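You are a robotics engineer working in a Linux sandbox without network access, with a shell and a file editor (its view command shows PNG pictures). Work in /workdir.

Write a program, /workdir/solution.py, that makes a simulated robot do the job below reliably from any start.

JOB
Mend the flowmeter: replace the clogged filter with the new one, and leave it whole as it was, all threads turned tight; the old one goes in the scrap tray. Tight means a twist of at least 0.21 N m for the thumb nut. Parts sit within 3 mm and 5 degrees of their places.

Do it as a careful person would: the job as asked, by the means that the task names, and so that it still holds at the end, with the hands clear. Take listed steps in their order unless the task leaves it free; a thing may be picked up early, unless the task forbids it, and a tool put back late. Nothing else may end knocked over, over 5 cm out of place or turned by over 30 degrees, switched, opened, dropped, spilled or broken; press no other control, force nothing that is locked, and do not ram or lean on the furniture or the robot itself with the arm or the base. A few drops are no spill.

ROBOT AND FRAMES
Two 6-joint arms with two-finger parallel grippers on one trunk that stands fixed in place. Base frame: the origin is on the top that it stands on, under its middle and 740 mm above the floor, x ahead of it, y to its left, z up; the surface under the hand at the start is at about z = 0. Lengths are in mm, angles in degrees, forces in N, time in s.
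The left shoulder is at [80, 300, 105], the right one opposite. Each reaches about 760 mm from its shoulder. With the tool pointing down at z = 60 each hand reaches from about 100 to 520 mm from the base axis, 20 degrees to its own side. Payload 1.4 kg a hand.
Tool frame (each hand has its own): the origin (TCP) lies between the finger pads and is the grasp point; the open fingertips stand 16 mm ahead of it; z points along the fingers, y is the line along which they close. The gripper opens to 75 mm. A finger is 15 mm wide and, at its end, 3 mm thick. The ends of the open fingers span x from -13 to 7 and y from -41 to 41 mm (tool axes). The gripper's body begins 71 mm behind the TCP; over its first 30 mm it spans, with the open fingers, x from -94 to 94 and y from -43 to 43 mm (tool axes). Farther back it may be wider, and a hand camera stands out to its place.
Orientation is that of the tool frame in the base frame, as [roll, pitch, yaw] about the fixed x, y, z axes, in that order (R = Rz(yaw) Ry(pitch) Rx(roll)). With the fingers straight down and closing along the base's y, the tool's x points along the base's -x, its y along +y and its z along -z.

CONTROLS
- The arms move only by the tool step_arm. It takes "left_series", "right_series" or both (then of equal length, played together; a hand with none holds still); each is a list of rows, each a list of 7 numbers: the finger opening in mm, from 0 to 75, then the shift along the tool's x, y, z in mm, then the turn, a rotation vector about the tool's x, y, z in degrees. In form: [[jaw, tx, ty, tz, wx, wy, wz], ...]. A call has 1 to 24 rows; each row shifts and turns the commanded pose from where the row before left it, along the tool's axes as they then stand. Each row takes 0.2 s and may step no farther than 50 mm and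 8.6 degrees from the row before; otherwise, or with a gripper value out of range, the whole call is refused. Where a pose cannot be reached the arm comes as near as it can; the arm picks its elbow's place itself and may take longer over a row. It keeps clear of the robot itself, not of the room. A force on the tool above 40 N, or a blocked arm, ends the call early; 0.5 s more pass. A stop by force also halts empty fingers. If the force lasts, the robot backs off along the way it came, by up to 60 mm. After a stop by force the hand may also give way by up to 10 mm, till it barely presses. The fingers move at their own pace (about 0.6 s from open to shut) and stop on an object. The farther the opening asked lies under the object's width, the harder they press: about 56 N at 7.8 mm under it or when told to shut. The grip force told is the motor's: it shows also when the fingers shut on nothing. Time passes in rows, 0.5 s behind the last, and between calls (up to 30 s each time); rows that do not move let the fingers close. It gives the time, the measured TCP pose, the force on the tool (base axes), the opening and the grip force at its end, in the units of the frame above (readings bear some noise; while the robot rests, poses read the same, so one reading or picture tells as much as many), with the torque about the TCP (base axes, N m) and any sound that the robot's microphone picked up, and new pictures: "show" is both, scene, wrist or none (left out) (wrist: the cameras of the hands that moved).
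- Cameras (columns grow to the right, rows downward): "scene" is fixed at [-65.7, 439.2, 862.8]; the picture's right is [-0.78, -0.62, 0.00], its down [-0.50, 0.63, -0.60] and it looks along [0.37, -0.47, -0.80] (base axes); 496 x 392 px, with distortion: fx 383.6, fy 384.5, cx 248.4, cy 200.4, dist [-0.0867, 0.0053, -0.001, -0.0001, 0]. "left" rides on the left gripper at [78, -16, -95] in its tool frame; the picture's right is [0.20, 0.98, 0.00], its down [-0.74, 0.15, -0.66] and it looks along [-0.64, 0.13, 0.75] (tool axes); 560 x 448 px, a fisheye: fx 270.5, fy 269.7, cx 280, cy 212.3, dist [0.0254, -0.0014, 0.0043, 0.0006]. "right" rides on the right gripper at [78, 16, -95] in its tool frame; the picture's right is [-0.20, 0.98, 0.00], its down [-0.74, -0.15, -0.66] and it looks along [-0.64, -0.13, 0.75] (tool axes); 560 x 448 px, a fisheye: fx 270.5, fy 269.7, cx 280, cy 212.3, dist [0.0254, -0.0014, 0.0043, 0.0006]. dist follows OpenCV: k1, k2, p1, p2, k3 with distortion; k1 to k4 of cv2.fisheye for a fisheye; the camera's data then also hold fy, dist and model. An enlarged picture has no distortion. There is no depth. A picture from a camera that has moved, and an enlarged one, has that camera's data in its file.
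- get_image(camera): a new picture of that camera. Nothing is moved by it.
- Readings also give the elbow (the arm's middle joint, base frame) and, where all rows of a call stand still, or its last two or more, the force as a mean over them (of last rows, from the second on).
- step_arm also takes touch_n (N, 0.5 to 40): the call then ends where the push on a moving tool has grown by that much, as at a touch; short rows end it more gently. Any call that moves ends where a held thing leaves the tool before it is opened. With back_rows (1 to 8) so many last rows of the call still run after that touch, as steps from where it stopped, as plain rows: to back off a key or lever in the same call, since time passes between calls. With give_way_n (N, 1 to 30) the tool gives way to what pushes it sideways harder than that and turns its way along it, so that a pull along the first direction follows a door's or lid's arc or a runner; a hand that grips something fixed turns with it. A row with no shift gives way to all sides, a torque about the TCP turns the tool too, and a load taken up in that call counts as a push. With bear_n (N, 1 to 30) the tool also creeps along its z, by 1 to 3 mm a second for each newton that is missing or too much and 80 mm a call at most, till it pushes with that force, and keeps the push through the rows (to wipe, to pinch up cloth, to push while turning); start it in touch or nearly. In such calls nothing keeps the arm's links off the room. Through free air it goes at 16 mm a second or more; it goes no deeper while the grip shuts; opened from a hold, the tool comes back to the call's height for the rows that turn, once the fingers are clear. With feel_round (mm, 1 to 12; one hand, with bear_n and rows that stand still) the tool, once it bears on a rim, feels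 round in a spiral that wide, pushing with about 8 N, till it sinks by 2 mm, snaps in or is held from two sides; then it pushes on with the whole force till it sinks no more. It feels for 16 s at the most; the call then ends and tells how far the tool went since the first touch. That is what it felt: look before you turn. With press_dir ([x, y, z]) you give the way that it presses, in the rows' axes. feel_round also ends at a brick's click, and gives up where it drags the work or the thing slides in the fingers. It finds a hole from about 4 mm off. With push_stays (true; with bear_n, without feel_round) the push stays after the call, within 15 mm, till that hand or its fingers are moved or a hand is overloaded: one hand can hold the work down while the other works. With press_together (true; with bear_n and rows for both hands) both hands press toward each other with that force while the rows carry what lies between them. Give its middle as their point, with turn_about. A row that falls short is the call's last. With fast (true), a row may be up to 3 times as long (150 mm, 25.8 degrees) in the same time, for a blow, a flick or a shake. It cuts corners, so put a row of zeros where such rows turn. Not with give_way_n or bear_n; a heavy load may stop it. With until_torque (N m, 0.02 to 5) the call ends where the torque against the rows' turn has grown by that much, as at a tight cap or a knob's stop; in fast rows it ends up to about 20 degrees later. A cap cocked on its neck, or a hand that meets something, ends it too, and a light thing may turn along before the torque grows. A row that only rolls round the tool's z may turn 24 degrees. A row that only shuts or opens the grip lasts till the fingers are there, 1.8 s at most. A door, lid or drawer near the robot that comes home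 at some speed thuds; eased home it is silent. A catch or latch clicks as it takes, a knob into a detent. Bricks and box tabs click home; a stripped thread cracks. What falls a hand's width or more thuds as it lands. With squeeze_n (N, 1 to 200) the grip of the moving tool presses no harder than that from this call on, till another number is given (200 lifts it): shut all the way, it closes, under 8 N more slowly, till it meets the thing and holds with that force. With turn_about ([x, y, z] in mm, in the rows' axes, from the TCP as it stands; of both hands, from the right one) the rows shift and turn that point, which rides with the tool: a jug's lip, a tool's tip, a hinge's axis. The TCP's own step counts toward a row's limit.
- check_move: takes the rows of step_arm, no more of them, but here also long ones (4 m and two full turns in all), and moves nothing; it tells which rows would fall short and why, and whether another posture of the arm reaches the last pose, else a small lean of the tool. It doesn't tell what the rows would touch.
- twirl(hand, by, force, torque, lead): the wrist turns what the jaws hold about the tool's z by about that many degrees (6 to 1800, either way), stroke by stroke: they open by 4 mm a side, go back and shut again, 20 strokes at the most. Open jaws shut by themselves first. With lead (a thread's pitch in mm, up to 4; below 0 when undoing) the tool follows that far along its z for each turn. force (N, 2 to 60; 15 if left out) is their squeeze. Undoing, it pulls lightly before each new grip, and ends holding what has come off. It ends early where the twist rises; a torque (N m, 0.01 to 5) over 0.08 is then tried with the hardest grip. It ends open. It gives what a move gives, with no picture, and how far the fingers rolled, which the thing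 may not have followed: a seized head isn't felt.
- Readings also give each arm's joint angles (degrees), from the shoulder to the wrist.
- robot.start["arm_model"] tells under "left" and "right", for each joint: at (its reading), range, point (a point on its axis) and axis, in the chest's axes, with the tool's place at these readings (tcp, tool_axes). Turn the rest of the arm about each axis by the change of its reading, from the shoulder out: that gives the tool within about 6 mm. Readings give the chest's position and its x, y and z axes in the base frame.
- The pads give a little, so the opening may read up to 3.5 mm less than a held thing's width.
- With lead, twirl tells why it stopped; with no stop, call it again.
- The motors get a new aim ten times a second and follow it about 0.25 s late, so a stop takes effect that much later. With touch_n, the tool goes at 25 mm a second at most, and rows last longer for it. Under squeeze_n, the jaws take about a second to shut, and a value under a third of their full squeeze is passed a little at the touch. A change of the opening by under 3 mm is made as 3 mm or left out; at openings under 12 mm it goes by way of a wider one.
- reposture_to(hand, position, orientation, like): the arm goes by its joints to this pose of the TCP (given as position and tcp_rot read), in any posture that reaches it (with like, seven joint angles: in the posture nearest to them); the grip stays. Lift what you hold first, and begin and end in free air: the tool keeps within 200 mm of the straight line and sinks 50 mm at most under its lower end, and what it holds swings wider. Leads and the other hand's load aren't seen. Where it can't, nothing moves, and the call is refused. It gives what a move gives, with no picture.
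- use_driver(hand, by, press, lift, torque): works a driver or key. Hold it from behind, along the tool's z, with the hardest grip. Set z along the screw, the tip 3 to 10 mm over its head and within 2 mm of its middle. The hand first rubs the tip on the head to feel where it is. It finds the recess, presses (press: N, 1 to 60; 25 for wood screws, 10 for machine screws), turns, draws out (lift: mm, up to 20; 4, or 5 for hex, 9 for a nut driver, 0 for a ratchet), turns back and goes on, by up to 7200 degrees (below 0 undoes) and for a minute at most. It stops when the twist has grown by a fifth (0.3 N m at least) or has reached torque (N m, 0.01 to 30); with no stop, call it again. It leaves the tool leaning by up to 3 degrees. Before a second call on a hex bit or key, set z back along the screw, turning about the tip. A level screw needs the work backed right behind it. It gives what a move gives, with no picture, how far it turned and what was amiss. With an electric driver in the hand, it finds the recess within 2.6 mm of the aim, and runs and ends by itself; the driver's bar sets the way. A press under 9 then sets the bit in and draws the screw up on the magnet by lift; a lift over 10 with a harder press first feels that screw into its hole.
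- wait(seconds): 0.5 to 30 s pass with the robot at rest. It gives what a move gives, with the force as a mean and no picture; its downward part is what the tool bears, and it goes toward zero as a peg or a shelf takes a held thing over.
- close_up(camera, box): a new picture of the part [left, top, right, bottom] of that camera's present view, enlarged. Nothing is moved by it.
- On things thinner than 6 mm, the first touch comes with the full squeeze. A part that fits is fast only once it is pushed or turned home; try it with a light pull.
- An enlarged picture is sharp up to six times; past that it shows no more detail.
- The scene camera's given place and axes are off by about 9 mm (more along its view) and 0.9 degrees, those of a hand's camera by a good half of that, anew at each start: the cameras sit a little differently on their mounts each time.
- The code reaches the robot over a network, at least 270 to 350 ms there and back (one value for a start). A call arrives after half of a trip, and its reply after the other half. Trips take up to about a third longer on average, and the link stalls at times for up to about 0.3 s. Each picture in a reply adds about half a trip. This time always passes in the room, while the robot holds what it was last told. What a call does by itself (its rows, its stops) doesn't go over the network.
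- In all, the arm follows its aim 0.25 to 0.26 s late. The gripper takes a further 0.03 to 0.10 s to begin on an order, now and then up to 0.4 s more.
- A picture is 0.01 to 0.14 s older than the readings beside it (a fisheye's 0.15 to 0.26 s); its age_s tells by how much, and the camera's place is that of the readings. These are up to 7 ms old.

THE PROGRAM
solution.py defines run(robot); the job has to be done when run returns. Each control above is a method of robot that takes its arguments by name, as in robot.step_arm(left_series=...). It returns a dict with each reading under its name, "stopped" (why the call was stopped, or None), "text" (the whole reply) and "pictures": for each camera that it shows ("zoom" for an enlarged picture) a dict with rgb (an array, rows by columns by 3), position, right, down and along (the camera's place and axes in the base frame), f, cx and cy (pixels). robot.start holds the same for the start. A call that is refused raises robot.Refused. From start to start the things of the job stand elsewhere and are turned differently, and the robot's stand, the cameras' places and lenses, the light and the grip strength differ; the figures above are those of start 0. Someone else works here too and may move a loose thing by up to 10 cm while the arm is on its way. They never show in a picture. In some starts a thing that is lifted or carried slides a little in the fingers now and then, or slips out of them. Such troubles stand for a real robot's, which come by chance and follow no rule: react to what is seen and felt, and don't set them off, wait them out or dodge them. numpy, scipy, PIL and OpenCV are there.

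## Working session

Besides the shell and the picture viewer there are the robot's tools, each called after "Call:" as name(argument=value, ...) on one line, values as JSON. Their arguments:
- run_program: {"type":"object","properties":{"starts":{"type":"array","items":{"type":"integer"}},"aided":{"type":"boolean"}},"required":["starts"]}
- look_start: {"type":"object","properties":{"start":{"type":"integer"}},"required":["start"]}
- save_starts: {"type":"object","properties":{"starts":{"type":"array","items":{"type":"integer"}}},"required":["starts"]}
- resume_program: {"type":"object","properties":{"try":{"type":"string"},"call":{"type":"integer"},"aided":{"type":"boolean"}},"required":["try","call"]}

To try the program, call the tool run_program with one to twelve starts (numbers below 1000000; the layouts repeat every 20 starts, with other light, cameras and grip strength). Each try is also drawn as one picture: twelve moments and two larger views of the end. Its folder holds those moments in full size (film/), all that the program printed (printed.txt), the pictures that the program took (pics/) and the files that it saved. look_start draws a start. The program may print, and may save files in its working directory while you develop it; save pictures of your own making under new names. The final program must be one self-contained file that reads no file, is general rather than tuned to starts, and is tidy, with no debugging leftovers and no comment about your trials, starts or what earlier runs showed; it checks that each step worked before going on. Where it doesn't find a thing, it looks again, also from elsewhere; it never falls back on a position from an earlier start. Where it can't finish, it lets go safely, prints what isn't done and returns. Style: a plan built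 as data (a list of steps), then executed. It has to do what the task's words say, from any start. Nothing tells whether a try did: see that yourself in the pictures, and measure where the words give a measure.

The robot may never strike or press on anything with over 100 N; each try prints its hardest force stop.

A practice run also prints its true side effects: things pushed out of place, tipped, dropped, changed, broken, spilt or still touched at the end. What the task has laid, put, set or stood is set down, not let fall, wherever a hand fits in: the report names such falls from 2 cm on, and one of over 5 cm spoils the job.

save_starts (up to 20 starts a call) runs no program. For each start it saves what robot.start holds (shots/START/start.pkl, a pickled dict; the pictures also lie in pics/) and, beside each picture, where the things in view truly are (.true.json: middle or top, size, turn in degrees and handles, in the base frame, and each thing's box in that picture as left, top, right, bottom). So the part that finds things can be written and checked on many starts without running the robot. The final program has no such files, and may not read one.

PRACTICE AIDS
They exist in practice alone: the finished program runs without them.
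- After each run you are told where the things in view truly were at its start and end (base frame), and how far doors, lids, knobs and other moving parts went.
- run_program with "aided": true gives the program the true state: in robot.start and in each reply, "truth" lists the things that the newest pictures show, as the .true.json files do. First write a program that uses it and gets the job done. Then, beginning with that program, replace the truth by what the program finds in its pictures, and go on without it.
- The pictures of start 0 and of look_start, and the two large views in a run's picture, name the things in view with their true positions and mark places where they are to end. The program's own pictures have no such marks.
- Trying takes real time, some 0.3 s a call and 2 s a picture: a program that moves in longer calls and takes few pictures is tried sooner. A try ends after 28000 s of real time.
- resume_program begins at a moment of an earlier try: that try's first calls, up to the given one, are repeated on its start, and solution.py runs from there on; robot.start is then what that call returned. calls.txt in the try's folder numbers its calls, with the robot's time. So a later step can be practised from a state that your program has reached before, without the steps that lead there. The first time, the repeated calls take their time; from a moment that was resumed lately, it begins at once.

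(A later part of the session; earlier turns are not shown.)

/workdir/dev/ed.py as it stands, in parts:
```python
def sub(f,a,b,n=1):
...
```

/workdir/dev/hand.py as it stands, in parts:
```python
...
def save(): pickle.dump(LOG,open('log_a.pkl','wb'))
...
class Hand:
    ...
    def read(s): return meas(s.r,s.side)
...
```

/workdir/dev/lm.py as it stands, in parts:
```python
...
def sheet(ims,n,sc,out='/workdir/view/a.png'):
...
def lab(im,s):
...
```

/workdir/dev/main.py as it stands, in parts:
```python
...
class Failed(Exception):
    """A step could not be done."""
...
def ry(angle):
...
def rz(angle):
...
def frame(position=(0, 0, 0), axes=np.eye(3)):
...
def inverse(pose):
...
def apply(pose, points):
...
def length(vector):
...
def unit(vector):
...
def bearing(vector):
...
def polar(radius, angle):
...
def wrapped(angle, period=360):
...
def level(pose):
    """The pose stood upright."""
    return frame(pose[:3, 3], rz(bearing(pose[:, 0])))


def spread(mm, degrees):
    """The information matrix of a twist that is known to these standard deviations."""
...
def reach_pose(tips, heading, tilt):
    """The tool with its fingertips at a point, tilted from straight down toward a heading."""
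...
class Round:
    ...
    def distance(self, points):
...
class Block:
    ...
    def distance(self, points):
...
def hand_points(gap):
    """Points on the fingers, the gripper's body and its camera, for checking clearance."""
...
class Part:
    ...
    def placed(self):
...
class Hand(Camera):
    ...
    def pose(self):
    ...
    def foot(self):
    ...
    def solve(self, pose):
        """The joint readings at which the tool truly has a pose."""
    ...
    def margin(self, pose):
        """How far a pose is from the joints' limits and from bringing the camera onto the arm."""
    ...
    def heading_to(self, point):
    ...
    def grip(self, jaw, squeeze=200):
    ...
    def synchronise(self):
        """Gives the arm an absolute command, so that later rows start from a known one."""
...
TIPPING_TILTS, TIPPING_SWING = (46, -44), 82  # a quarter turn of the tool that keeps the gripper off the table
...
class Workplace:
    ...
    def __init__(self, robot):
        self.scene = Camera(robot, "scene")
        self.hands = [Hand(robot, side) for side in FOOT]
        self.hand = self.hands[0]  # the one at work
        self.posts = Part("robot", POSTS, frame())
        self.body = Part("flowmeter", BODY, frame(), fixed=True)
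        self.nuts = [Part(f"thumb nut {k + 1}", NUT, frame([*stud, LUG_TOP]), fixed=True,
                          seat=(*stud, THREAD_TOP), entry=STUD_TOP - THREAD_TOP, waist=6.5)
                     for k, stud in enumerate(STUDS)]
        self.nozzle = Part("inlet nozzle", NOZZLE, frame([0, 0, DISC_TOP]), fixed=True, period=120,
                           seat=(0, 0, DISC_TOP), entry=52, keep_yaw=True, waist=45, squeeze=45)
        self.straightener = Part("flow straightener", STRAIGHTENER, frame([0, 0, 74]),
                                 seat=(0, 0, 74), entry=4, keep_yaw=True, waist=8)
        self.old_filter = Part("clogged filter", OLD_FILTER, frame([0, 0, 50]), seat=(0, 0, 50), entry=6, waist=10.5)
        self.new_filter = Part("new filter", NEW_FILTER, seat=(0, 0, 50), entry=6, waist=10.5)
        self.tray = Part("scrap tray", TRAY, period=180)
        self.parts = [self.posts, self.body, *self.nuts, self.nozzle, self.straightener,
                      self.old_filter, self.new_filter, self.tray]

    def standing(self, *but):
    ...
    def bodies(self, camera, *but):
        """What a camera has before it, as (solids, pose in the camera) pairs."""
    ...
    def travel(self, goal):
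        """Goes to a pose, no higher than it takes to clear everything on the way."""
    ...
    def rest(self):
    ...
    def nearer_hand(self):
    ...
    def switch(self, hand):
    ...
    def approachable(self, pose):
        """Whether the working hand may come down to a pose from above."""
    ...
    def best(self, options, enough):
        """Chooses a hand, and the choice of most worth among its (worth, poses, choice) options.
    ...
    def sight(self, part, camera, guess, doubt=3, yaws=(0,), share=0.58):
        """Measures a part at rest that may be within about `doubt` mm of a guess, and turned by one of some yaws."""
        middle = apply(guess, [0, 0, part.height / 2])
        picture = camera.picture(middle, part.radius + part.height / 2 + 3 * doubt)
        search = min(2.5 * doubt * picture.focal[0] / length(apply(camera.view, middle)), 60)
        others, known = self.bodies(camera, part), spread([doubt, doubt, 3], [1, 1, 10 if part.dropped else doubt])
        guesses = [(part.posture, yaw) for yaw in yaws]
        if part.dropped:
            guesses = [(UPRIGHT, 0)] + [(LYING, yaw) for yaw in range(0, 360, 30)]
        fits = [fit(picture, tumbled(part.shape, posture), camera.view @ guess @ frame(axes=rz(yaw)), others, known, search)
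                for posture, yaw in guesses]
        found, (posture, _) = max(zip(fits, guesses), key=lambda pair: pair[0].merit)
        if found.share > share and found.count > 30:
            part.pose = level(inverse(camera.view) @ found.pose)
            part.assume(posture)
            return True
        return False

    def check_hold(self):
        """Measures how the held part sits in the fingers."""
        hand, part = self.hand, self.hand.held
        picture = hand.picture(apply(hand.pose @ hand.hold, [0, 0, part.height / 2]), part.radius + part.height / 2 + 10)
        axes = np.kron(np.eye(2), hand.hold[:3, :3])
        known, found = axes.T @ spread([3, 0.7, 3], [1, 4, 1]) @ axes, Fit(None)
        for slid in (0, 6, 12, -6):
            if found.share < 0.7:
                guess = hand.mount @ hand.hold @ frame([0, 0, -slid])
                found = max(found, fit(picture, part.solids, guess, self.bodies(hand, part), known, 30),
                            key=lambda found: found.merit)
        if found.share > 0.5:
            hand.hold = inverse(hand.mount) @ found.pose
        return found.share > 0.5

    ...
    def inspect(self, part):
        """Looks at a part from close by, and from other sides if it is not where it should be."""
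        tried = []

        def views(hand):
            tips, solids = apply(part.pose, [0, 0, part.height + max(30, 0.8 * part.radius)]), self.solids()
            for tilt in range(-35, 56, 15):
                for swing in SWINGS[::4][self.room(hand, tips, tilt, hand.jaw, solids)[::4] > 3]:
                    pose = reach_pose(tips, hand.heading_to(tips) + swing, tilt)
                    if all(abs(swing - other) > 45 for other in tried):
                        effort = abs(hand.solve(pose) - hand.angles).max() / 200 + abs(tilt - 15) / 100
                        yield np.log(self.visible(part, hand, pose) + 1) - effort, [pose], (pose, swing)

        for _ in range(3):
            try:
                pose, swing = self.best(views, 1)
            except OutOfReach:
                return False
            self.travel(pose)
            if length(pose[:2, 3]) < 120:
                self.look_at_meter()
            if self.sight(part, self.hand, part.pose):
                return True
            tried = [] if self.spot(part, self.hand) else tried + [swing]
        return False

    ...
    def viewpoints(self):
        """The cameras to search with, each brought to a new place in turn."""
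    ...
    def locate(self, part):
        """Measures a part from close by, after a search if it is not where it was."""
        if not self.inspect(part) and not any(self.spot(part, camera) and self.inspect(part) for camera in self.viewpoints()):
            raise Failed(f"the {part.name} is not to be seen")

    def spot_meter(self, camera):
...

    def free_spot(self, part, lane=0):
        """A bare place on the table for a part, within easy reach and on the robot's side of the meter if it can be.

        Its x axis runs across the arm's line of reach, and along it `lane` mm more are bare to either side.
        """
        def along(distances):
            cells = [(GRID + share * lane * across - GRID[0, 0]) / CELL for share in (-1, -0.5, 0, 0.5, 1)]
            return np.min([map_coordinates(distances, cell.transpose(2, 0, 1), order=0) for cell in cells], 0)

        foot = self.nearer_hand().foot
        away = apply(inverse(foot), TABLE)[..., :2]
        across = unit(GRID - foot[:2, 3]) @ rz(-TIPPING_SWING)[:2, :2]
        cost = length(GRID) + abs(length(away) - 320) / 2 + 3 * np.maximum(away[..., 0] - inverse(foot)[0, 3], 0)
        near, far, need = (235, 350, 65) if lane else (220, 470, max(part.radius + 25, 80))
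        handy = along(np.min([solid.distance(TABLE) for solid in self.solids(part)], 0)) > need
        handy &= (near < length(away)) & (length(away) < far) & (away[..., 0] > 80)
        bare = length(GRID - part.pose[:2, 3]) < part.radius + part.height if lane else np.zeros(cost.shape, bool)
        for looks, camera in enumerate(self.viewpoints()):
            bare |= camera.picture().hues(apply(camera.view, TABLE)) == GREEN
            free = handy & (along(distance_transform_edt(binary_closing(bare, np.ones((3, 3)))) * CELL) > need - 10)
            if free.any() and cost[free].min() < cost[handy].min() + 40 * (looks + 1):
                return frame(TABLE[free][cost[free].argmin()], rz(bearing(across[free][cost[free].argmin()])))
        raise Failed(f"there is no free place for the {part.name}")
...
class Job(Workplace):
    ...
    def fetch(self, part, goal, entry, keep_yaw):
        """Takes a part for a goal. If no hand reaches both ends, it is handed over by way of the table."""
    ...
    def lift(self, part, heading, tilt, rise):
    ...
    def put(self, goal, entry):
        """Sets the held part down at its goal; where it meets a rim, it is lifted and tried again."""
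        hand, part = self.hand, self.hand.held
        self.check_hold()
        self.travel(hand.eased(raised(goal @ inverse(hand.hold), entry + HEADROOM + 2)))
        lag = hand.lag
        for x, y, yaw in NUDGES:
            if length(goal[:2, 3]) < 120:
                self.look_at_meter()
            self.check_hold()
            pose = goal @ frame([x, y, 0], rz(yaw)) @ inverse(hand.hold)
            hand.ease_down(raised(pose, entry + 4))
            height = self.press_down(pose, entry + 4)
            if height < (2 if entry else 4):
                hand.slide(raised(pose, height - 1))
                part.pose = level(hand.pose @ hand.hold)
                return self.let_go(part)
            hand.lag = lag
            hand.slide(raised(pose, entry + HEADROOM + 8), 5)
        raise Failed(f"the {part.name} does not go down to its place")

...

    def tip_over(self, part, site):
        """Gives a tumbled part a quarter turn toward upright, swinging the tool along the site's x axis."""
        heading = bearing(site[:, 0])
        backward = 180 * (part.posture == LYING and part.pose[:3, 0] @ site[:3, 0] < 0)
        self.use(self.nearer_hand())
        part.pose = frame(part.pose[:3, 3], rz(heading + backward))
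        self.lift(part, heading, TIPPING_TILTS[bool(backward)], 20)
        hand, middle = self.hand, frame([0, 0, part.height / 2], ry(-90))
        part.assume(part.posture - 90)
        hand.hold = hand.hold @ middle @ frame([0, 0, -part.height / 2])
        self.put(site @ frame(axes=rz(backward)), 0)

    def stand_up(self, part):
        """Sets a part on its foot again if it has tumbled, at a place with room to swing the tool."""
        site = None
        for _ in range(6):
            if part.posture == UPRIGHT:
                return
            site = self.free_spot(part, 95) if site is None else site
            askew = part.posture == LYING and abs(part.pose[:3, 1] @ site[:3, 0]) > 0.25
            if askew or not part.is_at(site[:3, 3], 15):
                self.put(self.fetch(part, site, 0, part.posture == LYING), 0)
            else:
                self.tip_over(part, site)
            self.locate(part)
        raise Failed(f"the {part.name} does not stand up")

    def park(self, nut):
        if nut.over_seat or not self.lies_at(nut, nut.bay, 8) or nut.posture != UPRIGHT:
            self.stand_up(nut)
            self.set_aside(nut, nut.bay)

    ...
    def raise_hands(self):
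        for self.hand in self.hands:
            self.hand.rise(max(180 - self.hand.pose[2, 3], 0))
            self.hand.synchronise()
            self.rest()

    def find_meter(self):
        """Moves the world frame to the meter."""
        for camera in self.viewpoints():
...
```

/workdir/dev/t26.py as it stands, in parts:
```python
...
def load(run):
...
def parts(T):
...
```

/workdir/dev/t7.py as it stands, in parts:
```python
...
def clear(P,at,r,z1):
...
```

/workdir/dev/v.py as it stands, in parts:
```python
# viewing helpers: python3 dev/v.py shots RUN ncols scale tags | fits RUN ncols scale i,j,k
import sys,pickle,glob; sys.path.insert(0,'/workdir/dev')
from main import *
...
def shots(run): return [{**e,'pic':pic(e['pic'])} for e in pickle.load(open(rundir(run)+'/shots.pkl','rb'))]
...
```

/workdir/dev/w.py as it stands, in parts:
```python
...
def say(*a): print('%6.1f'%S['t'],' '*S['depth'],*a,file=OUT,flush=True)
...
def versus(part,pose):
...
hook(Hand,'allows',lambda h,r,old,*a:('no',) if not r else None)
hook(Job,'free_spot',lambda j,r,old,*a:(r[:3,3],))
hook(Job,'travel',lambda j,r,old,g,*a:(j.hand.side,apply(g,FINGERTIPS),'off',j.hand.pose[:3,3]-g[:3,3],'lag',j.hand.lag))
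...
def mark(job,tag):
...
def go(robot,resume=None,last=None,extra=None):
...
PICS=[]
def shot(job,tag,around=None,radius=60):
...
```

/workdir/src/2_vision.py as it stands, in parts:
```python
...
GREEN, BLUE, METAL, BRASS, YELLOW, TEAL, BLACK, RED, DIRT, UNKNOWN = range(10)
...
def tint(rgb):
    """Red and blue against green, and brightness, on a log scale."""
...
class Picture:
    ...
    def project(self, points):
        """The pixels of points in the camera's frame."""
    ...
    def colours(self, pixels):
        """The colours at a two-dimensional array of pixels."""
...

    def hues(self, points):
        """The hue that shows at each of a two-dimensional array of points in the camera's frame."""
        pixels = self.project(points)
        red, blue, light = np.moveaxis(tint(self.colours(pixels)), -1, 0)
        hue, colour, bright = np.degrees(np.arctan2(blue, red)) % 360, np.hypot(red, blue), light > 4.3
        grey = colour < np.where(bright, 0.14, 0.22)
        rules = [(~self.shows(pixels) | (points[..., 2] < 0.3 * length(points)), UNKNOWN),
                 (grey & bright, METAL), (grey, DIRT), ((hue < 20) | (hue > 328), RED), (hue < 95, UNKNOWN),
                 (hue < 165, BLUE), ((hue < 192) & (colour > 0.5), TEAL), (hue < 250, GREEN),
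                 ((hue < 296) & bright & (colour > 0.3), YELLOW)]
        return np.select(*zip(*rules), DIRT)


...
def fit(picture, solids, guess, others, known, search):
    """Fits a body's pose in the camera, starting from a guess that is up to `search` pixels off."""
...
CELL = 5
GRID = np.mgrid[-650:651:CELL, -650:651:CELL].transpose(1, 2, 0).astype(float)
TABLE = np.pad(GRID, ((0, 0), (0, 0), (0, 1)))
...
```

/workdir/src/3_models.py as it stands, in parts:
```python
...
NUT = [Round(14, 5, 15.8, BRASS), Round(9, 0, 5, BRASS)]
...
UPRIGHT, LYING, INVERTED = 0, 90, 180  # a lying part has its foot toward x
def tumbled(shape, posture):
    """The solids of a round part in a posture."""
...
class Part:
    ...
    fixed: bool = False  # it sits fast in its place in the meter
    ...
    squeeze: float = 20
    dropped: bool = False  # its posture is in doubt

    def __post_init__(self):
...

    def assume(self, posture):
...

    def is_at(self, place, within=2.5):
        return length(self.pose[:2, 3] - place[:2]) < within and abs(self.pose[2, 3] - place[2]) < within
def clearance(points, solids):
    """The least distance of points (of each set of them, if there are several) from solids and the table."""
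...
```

```bash
cd /workdir; cat > dev/t31.py <<'E'
import sys,pickle; sys.path.insert(0,'dev')
from main import *
np.set_printoptions(precision=1,suppress=True,linewidth=200)
job,*_=pickle.load(open('runs/029_start29/state_452.pkl','rb'))
for p in job.parts: print(p.name,p.pose[:3,3] if p.pose is not None else None)
P=reach_pose([-7.3,211.9,25.8],37,35); pts=hand_points(46); W=apply(P,pts)
for p in job.standing():
    d=np.min([s.distance(W) for s in p.placed()],0); i=d.argmin(); print(p.name,round(d[i],1),pts[i],W[i])
for name,w in (('filter top',[-145,125,28]),('corner',[-91,91,50]),('edge',[-60,95,46]),('tab',[-18,122,5])): print(name,apply(inverse(P),w))
h=job.hands[1]; print(h.solve(P)); print(h.foot[:3,3])
E
python3 dev/t31.py; ls runs/029_start29/film; grep -n " 93[0-3]\.[0-9]" runs/029_start29/calls.txt | head -12; ls runs/029_start29/pics | wc -l
```

```text
robot [-378.2  -20.4    0. ]
flowmeter [0. 0. 0.]
thumb nut 1 [33.2 59.6 56.7]
thumb nut 2 [-68.8  -1.5  56.4]
thumb nut 3 [ 36.1 -59.2  56. ]
inlet nozzle [-205.1  -14.1    0.4]
flow straightener [ 0.  0. 74.]
clogged filter [ 0.  0. 50.]
new filter [-142.6  127.1    0. ]
scrap tray [  -0.2 -233.4    0. ]
robot 178.2 [  94.   32. -110.] [-144.8  148.4   76. ]
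flowmeter 13.0 [ 94. -32. -80.] [-92.5 107.6  51.4]
thumb nut 1 85.3 [  7.3 -48.1 -54. ] [-14.2 146.5  79.8]
thumb nut 2 91.8 [  94.  -32. -110.] [-106.3   97.2   76. ]
thumb nut 3 196.6 [ 94. -32. -80.] [-92.5 107.6  51.4]
inlet nozzle 77.2 [  94.  -11. -110.] [-118.9  114.    76. ]
flow straightener 117.6 [  62.  -32. -110.] [-85.3 113.   94.3]
clogged filter 117.7 [ 78. -32. -80.] [-82.1 115.5  60.6]
new filter 24.6 [ 94.  11. -80.] [-118.4  141.9   51.4]
scrap tray 235.7 [  94.  -32. -110.] [-106.3   97.2   76. ]
filter top [133.2  13.5 -78.9]
corner [102.  -46.2 -83.9]
edge [ 82.  -61.6 -65. ]
tab [ 64.7 -65.4  -2.9]
[64.8 50.9 52.  39.1 13.5 24.1]
[-277.4 -297.4   97.7]
00_0s.png
01_91s.png
02_175s.png
03_437s.png
04_675s.png
05_985s.png
06_1294s.png
07_1586s.png
08_1703s.png
09_1827s.png
10_2104s.png
11_2145s.png
491:491 930.1 s step_arm
492:492 931.3 s step_arm
493:493 933.1 s step_arm
588
```

View /workdir/runs/029_start29/film/05_985s.png

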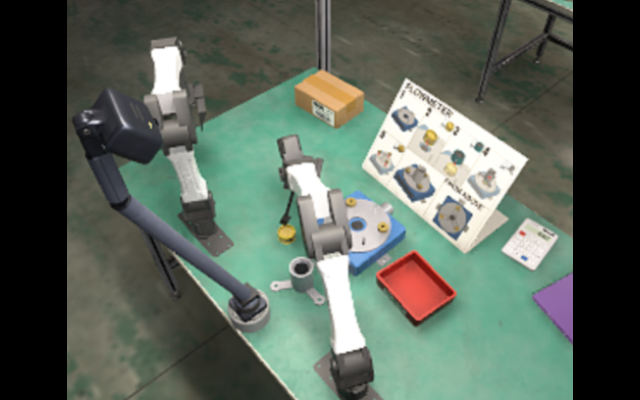

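```bash
cd /workdir; python3 - <<'E'
from PIL import Image
import glob
fs=sorted(glob.glob('runs/029_start29/film/*.png'))
a=Image.open(fs[5]).crop((240,115,400,275)).resize((640,640),Image.BICUBIC)
b=Image.open('start0/pics/000_scene.png'); print(b.size)
S=Image.new('RGB',(1400,640)); S.paste(a,(0,0)); S.paste(b.resize((760,600),Image.BICUBIC),(640,0)); S.save('view/a.png')
E
```

```text
(496, 392)
```

View /workdir/view/a.png

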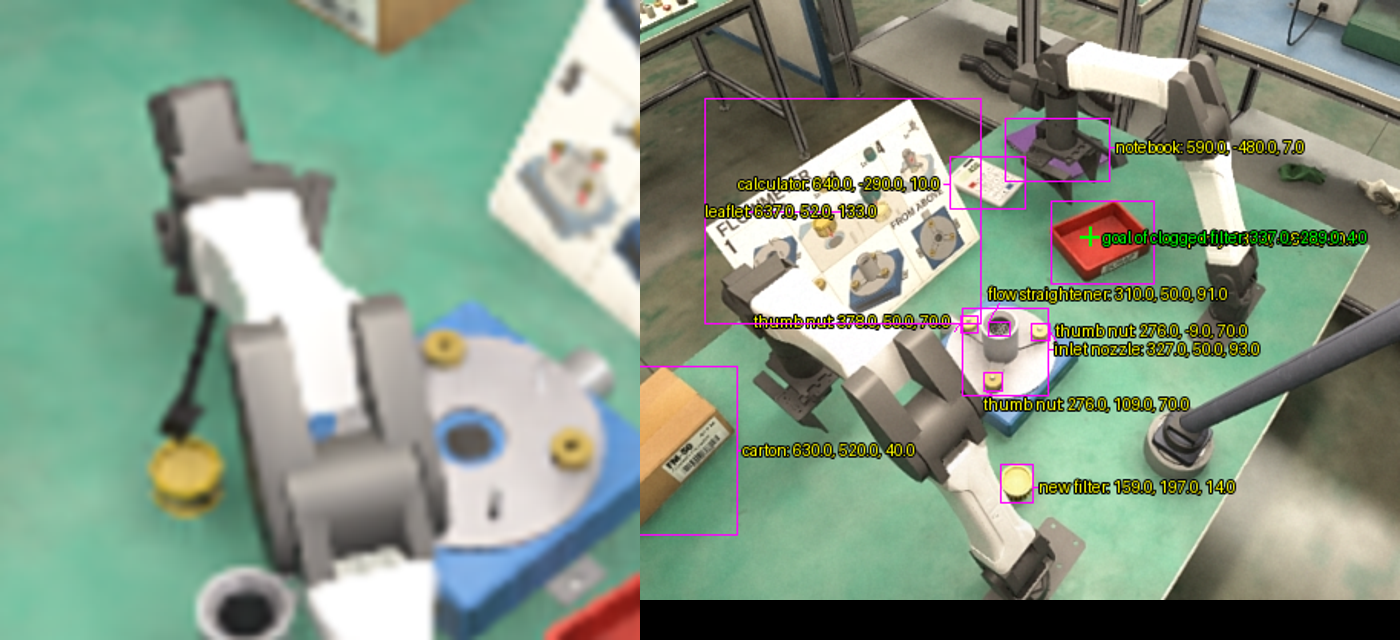

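```bash
cd /workdir; cat > dev/t32.py <<'E'
import sys; sys.path.insert(0,'dev')
from v import *
out=[]
for run in sys.argv[1].split(','):
    for i,e in enumerate(shots(run)):
        t=e['tag']
        if any(k in t[0] for k in sys.argv[2].split(',')) and t[1] in sys.argv[3] and len(t)==4:
            out.append(lab(cv2.resize(e['pic'].rgb.astype(np.uint8),(280,280),interpolation=cv2.INTER_AREA),'%d %s %d %d'%(i,t[1],t[2],t[3])))
sheet(out[:int(sys.argv[5])],int(sys.argv[4]),1)
E
python3 dev/t32.py 29_27 filter,straight UI 6 24
```

```text
(no output)
```

View /workdir/view/a.png

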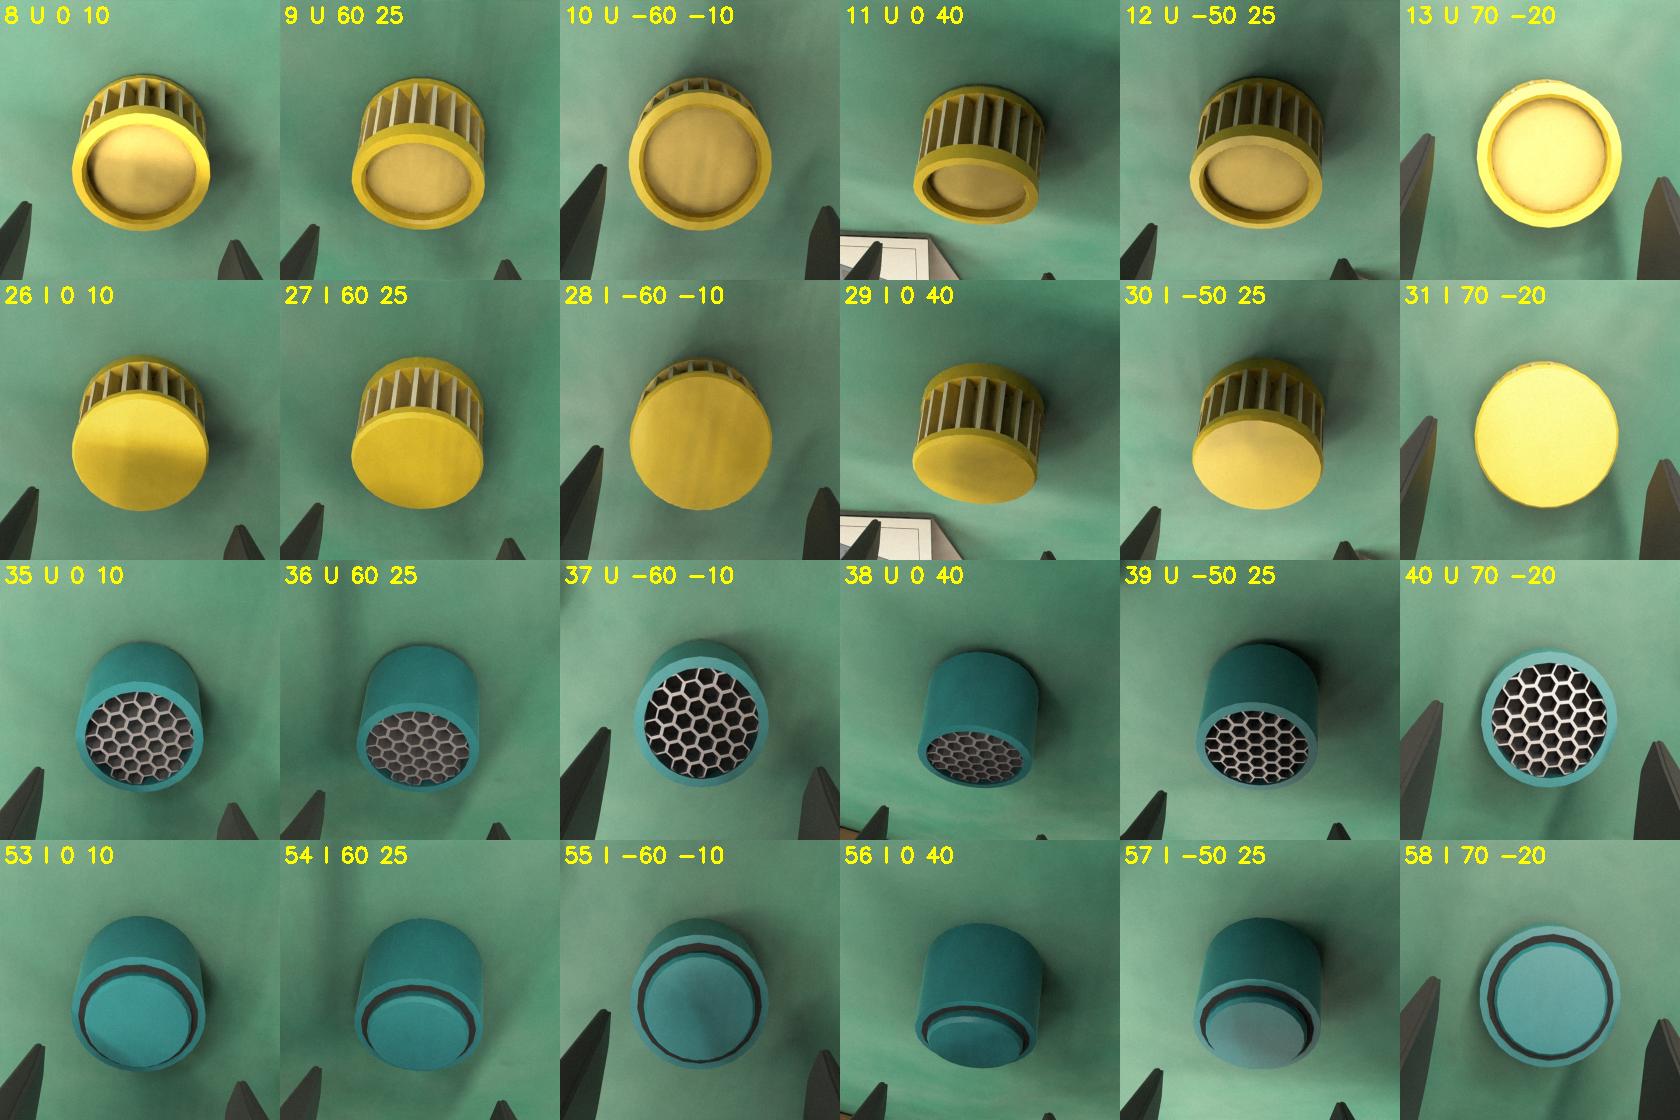

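```bash
cd /workdir; python3 - <<'E'
import sys; sys.path.insert(0,'dev')
from ed import sub
sub('5_place.py','keep_yaw=True, waist=8)','keep_yaw=True, waist=12, face=(3, 13, INVERTED))')
sub('5_place.py','waist=6.5)','waist=6.5, face=(6.5, 11.5, UPRIGHT))')
sub('5_place.py','NEW_FILTER, seat=(0, 0, 50), entry=6, waist=10.5)','NEW_FILTER, seat=(0, 0, 50), entry=6, waist=10.5, face=(16, 22, INVERTED))')
sub('3_models.py','''    dropped: bool = False  # its posture is in doubt
''','''    face: tuple = None  # two radii, and the posture in which its top is plain between them
    dropped: bool = False  # its posture is in doubt
''')
sub('2_vision.py','''    def hues(self, points):
''','''    def pattern(self, points):
        """The sharpest change of brightness that is typical of rows of points in the camera's frame."""
        light = tint(self.colours(self.project(points)))[..., 2]
        return np.percentile(abs(light[:, 2:] - light[:, :-2]).max(1), 65)

    def hues(self, points):
''')
s=open('src/5_place.py').read()
i=s.index('        others, known = self.bodies(camera, part), spread([doubt'); j=s.index('    def check_hold')
s=s[:i]+'''        others, known = self.bodies(camera, part), spread([doubt, doubt, 3], [1, 1, 10 if part.dropped else doubt])

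        def fitted(posture, yaws):
            solids, starts = tumbled(part.shape, posture), (camera.view @ guess @ frame(axes=rz(yaw)) for yaw in yaws)
            return max((fit(picture, solids, start, others, known, search) for start in starts), key=lambda found: found.merit)

        fits = {UPRIGHT: (0,), INVERTED: (0,), LYING: range(0, 360, 30)} if part.dropped else {part.posture: yaws}
        fits = {posture: fitted(posture, yaws) for posture, yaws in fits.items()}
        posture = max(fits, key=lambda posture: fits[posture].share * fits[posture].merit)
        if fits[posture].share < share or fits[posture].count <= 30:
            return False
        if part.dropped and posture != LYING:
            posture = part.way_up(picture, fits[posture].pose @ frame([0, 0, tumbled(part.shape, posture)[0].top]))
        part.pose = level(inverse(camera.view) @ fits[posture].pose)
        part.assume(posture)
        return True

'''+s[j:]
i=s.index('    def free_spot')
s=s[:i]+'''    def bare_place(self, part, cost, need, lane=0):
        """The place of least cost that is seen to be bare for `need` mm round it, and as much along a lane through it."""
        def along(distances):
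            cells = [(GRID + share * lane - GRID[0, 0]) / CELL for share in (-1, -0.5, 0, 0.5, 1)]
            return np.min([map_coordinates(distances, cell.transpose(2, 0, 1), order=0) for cell in cells], 0)

        cost = np.where(along(np.min([solid.distance(TABLE) for solid in self.solids(part)], 0)) > need, cost, np.inf)
        bare = length(GRID - part.pose[:2, 3]) < part.radius + part.height
        for looks, camera in enumerate(self.viewpoints()):
            bare |= camera.picture().hues(apply(camera.view, TABLE)) == GREEN
            free = along(distance_transform_edt(binary_closing(bare, np.ones((3, 3)))) * CELL) > need - 10
            if cost.min(where=free, initial=np.inf) < cost.min() + 40 * (looks + 1):
                return np.unravel_index(np.where(free, cost, np.inf).argmin(), cost.shape)
        raise Failed(f"there is no free place for the {part.name}")

    def free_spot(self, part):
        """A place for a part, within easy reach and on the robot's side of the meter if it can be."""
        back = inverse(self.nearer_hand().foot)
        away = apply(back, TABLE)[..., :2]
        cost = length(GRID) + abs(length(away) - 320) / 2 + 3 * np.maximum(away[..., 0] - back[0, 3], 0)
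        cost[(abs(length(away) - 345) > 125) | (away[..., 0] < 80)] = np.inf
        return frame(TABLE[self.bare_place(part, cost, max(part.radius + 25, 80))])

    def tipping_site(self, part):
        """A place near a part where a hand has room to swing along the x axis."""
        left, right = (GRID - hand.foot[:2, 3] for hand in self.hands)
        away = np.where((length(left) < length(right))[..., None], left, right)
        across, cost = unit(away) @ rz(-TIPPING_SWING)[:2, :2], length(GRID - part.pose[:2, 3]) + length(GRID) / 2
        cost[(abs(length(away) - 292) > 58) | (away @ self.posts.pose[:2, 0] < 40)] = np.inf
        cell = self.bare_place(part, cost, 58, 90 * across)
        return frame(TABLE[cell], rz(bearing(across[cell])))
'''
open('src/5_place.py','w').write(s)
sub('5_place.py','''            if self.sight(part, self.hand, part.pose):
                return True
''','''            if self.sight(part, self.hand, part.pose):
                part.dropped = False
                return True
''')
sub('5_place.py','''in self.viewpoints()):
            raise Failed(f"the {part.name} is not to be seen")''','''in self.viewpoints()):
            part.dropped = not part.period
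            raise Failed(f"the {part.name} is not to be seen")''')
sub('3_models.py','''    def is_at(self''','''    def way_up(self, picture, top):
        """The posture of the standing part, judged from its upper face, whose pose in the camera is given."""
        if self.face is None:
            return UPRIGHT
        *radii, plain = self.face
        spokes = [[(*polar(radius, angle), 0) for radius in np.arange(*radii, 0.5)] for angle in range(0, 360, 10)]
        return plain if picture.pattern(apply(top, spokes)) < 0.09 else INVERTED - plain

    def is_at(self''')
s=open('src/6_job.py').read()
i=s.index('    def tip_over(self'); j=s.index('    def park(self')
s=s[:i]+'''    def tip_over(self, part, site):
        """Gives a tumbled part a quarter turn toward upright, swinging the tool along the site's x axis."""
        heading, foot_first = bearing(site[:, 0]), part.posture == INVERTED or part.pose[:, 0] @ site[:, 0] > 0
        site = site @ frame(axes=rz(0 if foot_first else 180))
        part.pose[:3, :3] = site[:3, :3]
        poses = [reach_pose(apply(site, [0, 0, part.grip_height]), heading, tilt) for tilt in TIPPING_TILTS]
        self.switch(self.best(lambda hand: [(1, poses, hand)] if min(map(hand.margin, poses)) > 0 else [], 1))
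        self.lift(part, heading, TIPPING_TILTS[not foot_first], 20)
        hand, middle = self.hand, frame([0, 0, part.height / 2], ry(-90))
        part.assume(part.posture - 90)
        hand.hold = hand.hold @ middle @ frame([0, 0, -part.height / 2])
        self.put(site, 0)
        part.dropped = part.posture == UPRIGHT

    def stand_up(self, part):
        """Sets a part on its foot again if it has tumbled."""
        site = None
        for _ in range(6):
            if part.posture == UPRIGHT:
                return
            site = self.tipping_site(part) if site is None else site
            askew = part.posture == LYING and abs(part.pose[:, 1] @ site[:, 0]) > 0.25
            if askew or length(part.pose[:2, 3] - site[:2, 3]) > 15:
                self.put(self.fetch(part, site, 0, part.posture == LYING), 0)
            else:
                self.tip_over(part, site)
            self.locate(part)
        raise Failed(f"the {part.name} does not stand up")

'''+s[j:]
open('src/6_job.py','w').write(s)
sub('6_job.py','self.switch(self.best(lambda hand: [(1, poses, hand)] if min(map(hand.margin, poses)) > 0 else [], 1))','self.best(lambda hand: [(1, poses, None)] if min(map(hand.margin, poses)) > 0 else [], 1)')
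sub('6_job.py','if height < (2 if entry else 4):','if height < (2 if entry else 3.5 + length(goal[:2, 3]) / 100):')
sub('6_job.py','''        hand.synchronise()
        hand.grip(75)
''','''        hand.synchronise()
        hand.grip(75)
        if part:
            self.locate(part)
''')
E
python3 dev/build.py; sed -i "s/hook(Job,'free_spot',lambda j,r,old,\*a:(r\[:3,3\],))/for n in ('free_spot','tipping_site'): hook(Job,n,lambda j,r,old,*a:(r[:3,3],bearing(r[:,0]).round()))/" dev/w.py; cat >> dev/w.py <<'E'
_pat=Picture.pattern
def pattern(p,pts): r=_pat(p,pts); say('pattern %.3f'%r); return r
Picture.pattern=pattern
def views(job,part,tag):
    job.locate(part); h=job.hand; solids=job.solids()
    tips=apply(part.pose,[0,0,part.height+30]); n=0
    for swing,tilt in ((0,10),(60,25),(-60,-10),(0,40),(-50,25),(70,-20)):
        pose=reach_pose(tips,h.heading_to(tips)+swing,tilt)
        if h.margin(pose)<3 or clearance(apply(pose,hand_points(h.jaw)),solids)<10 or not job.approachable(pose): continue
        job.travel(pose); shot(job,(part.name,tag,swing,tilt),apply(part.pose,[0,0,part.height/2]),part.radius+part.height/2+9); PICS[-1].update(pose=part.pose,others=job.bodies(h,part))
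    shot(job,(part.name,tag,'whole')); PICS[-1].update(pose=part.pose,others=job.bodies(h,part))
    job.rest(); c=job.scene
    for p in (c.picture(),c.picture(apply(part.pose,[0,0,part.height/2]),part.radius+part.height/2+30)):
        PICS.append(dict(tag=(part.name,tag,'scene'),pic={**p.__dict__,'rgb':p.rgb.astype(np.uint8)},view=c.view,pose=part.pose,others=job.bodies(c,part),truth=S.get('now'),meter=S['meter']))
    pickle.dump(PICS,open('shots.pkl','wb'))
    job.locate(part)
E
cat > solution.py <<'E'
import sys,traceback; sys.path.insert(0,'/workdir/dev')
from w import *
def extra(job):
    part=job.nuts[0]
    job.locate(part); site=job.tipping_site(part)
    job.put(job.fetch(part,site,0,False),0)
    views(job,part,'U')
    part.shape=tumbled(NUT,INVERTED); part.assume(INVERTED); job.tip_over(part,site)
    part.shape=NUT; part.assume(LYING); part.pose=part.pose@frame(axes=rz(180)); views(job,part,'L'); mark(job,(6,'lying'))
    part.shape=tumbled(NUT,INVERTED); part.assume(LYING); part.pose=part.pose@frame(axes=rz(180)); job.tip_over(part,site)
    part.shape=NUT; part.assume(INVERTED); part.dropped=False; views(job,part,'I'); mark(job,(6,'inverted'))
    job.stand_up(part); print(part.name,'stood up',versus(part,part.pose))
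def run(robot): go(robot,last=6,extra=extra)
E
cat > dev/t33.py <<'E'
# posture test on collected shots
import sys; sys.path.insert(0,'dev')
from v import *
import main as M
class R: start=pickle.load(open('shots/0/start.pkl','rb'))
job=Job(R); parts={p.name:p for p in job.parts}
class Cam:
    def __init__(s,e): s.view=e['view']; s.e=e
    def picture(s,*a): return s.e['pic']
_p=Picture.pattern; _f=M.fit; L=[]; F=[]
Picture.pattern=lambda p,x:(L.append(_p(p,x)),L[-1])[1]
M.fit=lambda *a:(F.append(_f(*a)),F[-1])[1]
rng=np.random.default_rng(0)
for run in sys.argv[1].split(','):
    rows={}
    for i,e in enumerate(shots(run)):
        t=e['tag']
        if t[2]=='whole' or t[2]=='scene' and e['pic'].size[0]==496: continue
        p=parts[t[0]]; p.assume(0); p.dropped=True; job.bodies=lambda *a:e['others']; L.clear(); F.clear()
        g=frame([*e['pose'][:2,3]+rng.normal(0,2,2),0],rz(rng.uniform(0,360)))
        ok=job.sight(p,Cam(e),g,10 if t[2]=='scene' else 3)
        s='UL I'[p.posture//90+(p.posture==180)] if ok else '-'
        txt='%s%s %d/%d/%d'%('' if s==t[1] else '*',s,100*F[0].share,100*F[1].share,100*max(F[2:],key=lambda f:f.merit).share)+(' p%.2f'%L[0] if L else '')+(' y%d'%wrapped(bearing(p.pose[:,0])-bearing(e['pose'][:,0])) if s=='L' else '')
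        rows.setdefault((t[0][-6:],t[1]),[]).append(txt)
    for k,v in rows.items(): print(run,*k,'|',' | '.join(v))
E
python3 dev/t33.py 29_27,29_29,29_30
```

```text
29_27  nut 1 U | U 79/77/48 p0.06 | U 80/72/57 p0.05 | U 88/91/41 p0.04 | U 85/74/57 p0.03 | U 84/83/33 p0.03
29_27 filter U | U 94/94/40 p0.47 | U 92/92/43 p0.38 | U 100/99/30 p0.45 | U 88/87/30 p0.60 | U 92/91/39 p0.66 | U 99/99/24 p0.43
29_27 filter L | L 22/22/84 y179 | L 28/28/90 y-179 | L 25/27/83 y-178 | L 18/21/76 y0 | L 21/22/82 y0 | L 23/23/79 y-178
29_27 filter I | I 92/92/37 p0.06 | I 87/87/30 p0.05 | I 95/97/22 p0.05 | I 75/74/31 p0.05 | I 92/92/39 p0.05 | I 98/98/19 p0.03
29_27 htener U | U 94/97/31 p1.26 | U 91/99/39 p0.75 | U 95/99/27 p1.64 | U 89/94/32 p0.88 | U 95/57/35 p1.74 | U 92/100/33 p1.83
29_27 htener L | L 14/20/79 y2 | L 25/17/100 y2 | *- 21/26/57 | L 17/9/84 y2 | L 23/20/87 y2 | *- 13/22/36
29_27 htener I | I 70/98/30 p0.05 | I 69/100/32 p0.06 | I 74/99/30 p0.07 | I 60/85/30 p0.09 | I 71/98/37 p0.05 | I 61/100/28 p0.04
29_29  nut 1 U | U 85/83/51 p0.04 | U 86/73/45 p0.04 | U 85/84/43 p0.04 | U 90/38/45 p0.04 | U 88/77/60 p0.02 | U 90/91/33 p0.02
29_29 filter U | U 92/92/43 p0.46 | U 92/92/34 p0.37 | U 98/98/36 p0.46 | U 92/92/41 p0.55 | U 100/100/28 p0.45
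29_29 filter L | L 20/20/76 y179 | L 25/25/92 y-179 | L 21/20/82 y-178 | L 20/21/94 y-178 | L 21/25/88 y1
29_29 filter I | I 93/93/41 p0.04 | I 84/84/28 p0.04 | I 97/97/31 p0.03 | I 74/74/36 p0.03 | I 99/99/16 p0.02
29_29 htener U | U 92/98/43 p1.19 | U 92/52/37 p0.95 | U 95/97/34 p1.65 | U 89/93/37 p0.74 | U 94/99/42 p1.49 | U 93/52/35 p1.82
29_29 htener L | L 7/13/89 y1 | L 14/25/97 y2 | *- 18/16/45 | L 6/9/88 y-177 | *- 20/16/38 | L 14/18/71 y3
29_29 htener I | I 71/99/30 p0.04 | I 69/99/37 p0.05 | I 75/99/36 p0.06 | I 56/80/34 p0.06 | I 71/99/45 p0.06 | I 62/100/34 p0.03
29_30  nut 1 U | U 86/86/48 p0.03 | U 82/69/59 p0.03 | U 85/83/44 p0.03 | U 84/40/45 p0.04 | U 91/77/45 p0.03 | U 80/79/30 p0.04
```

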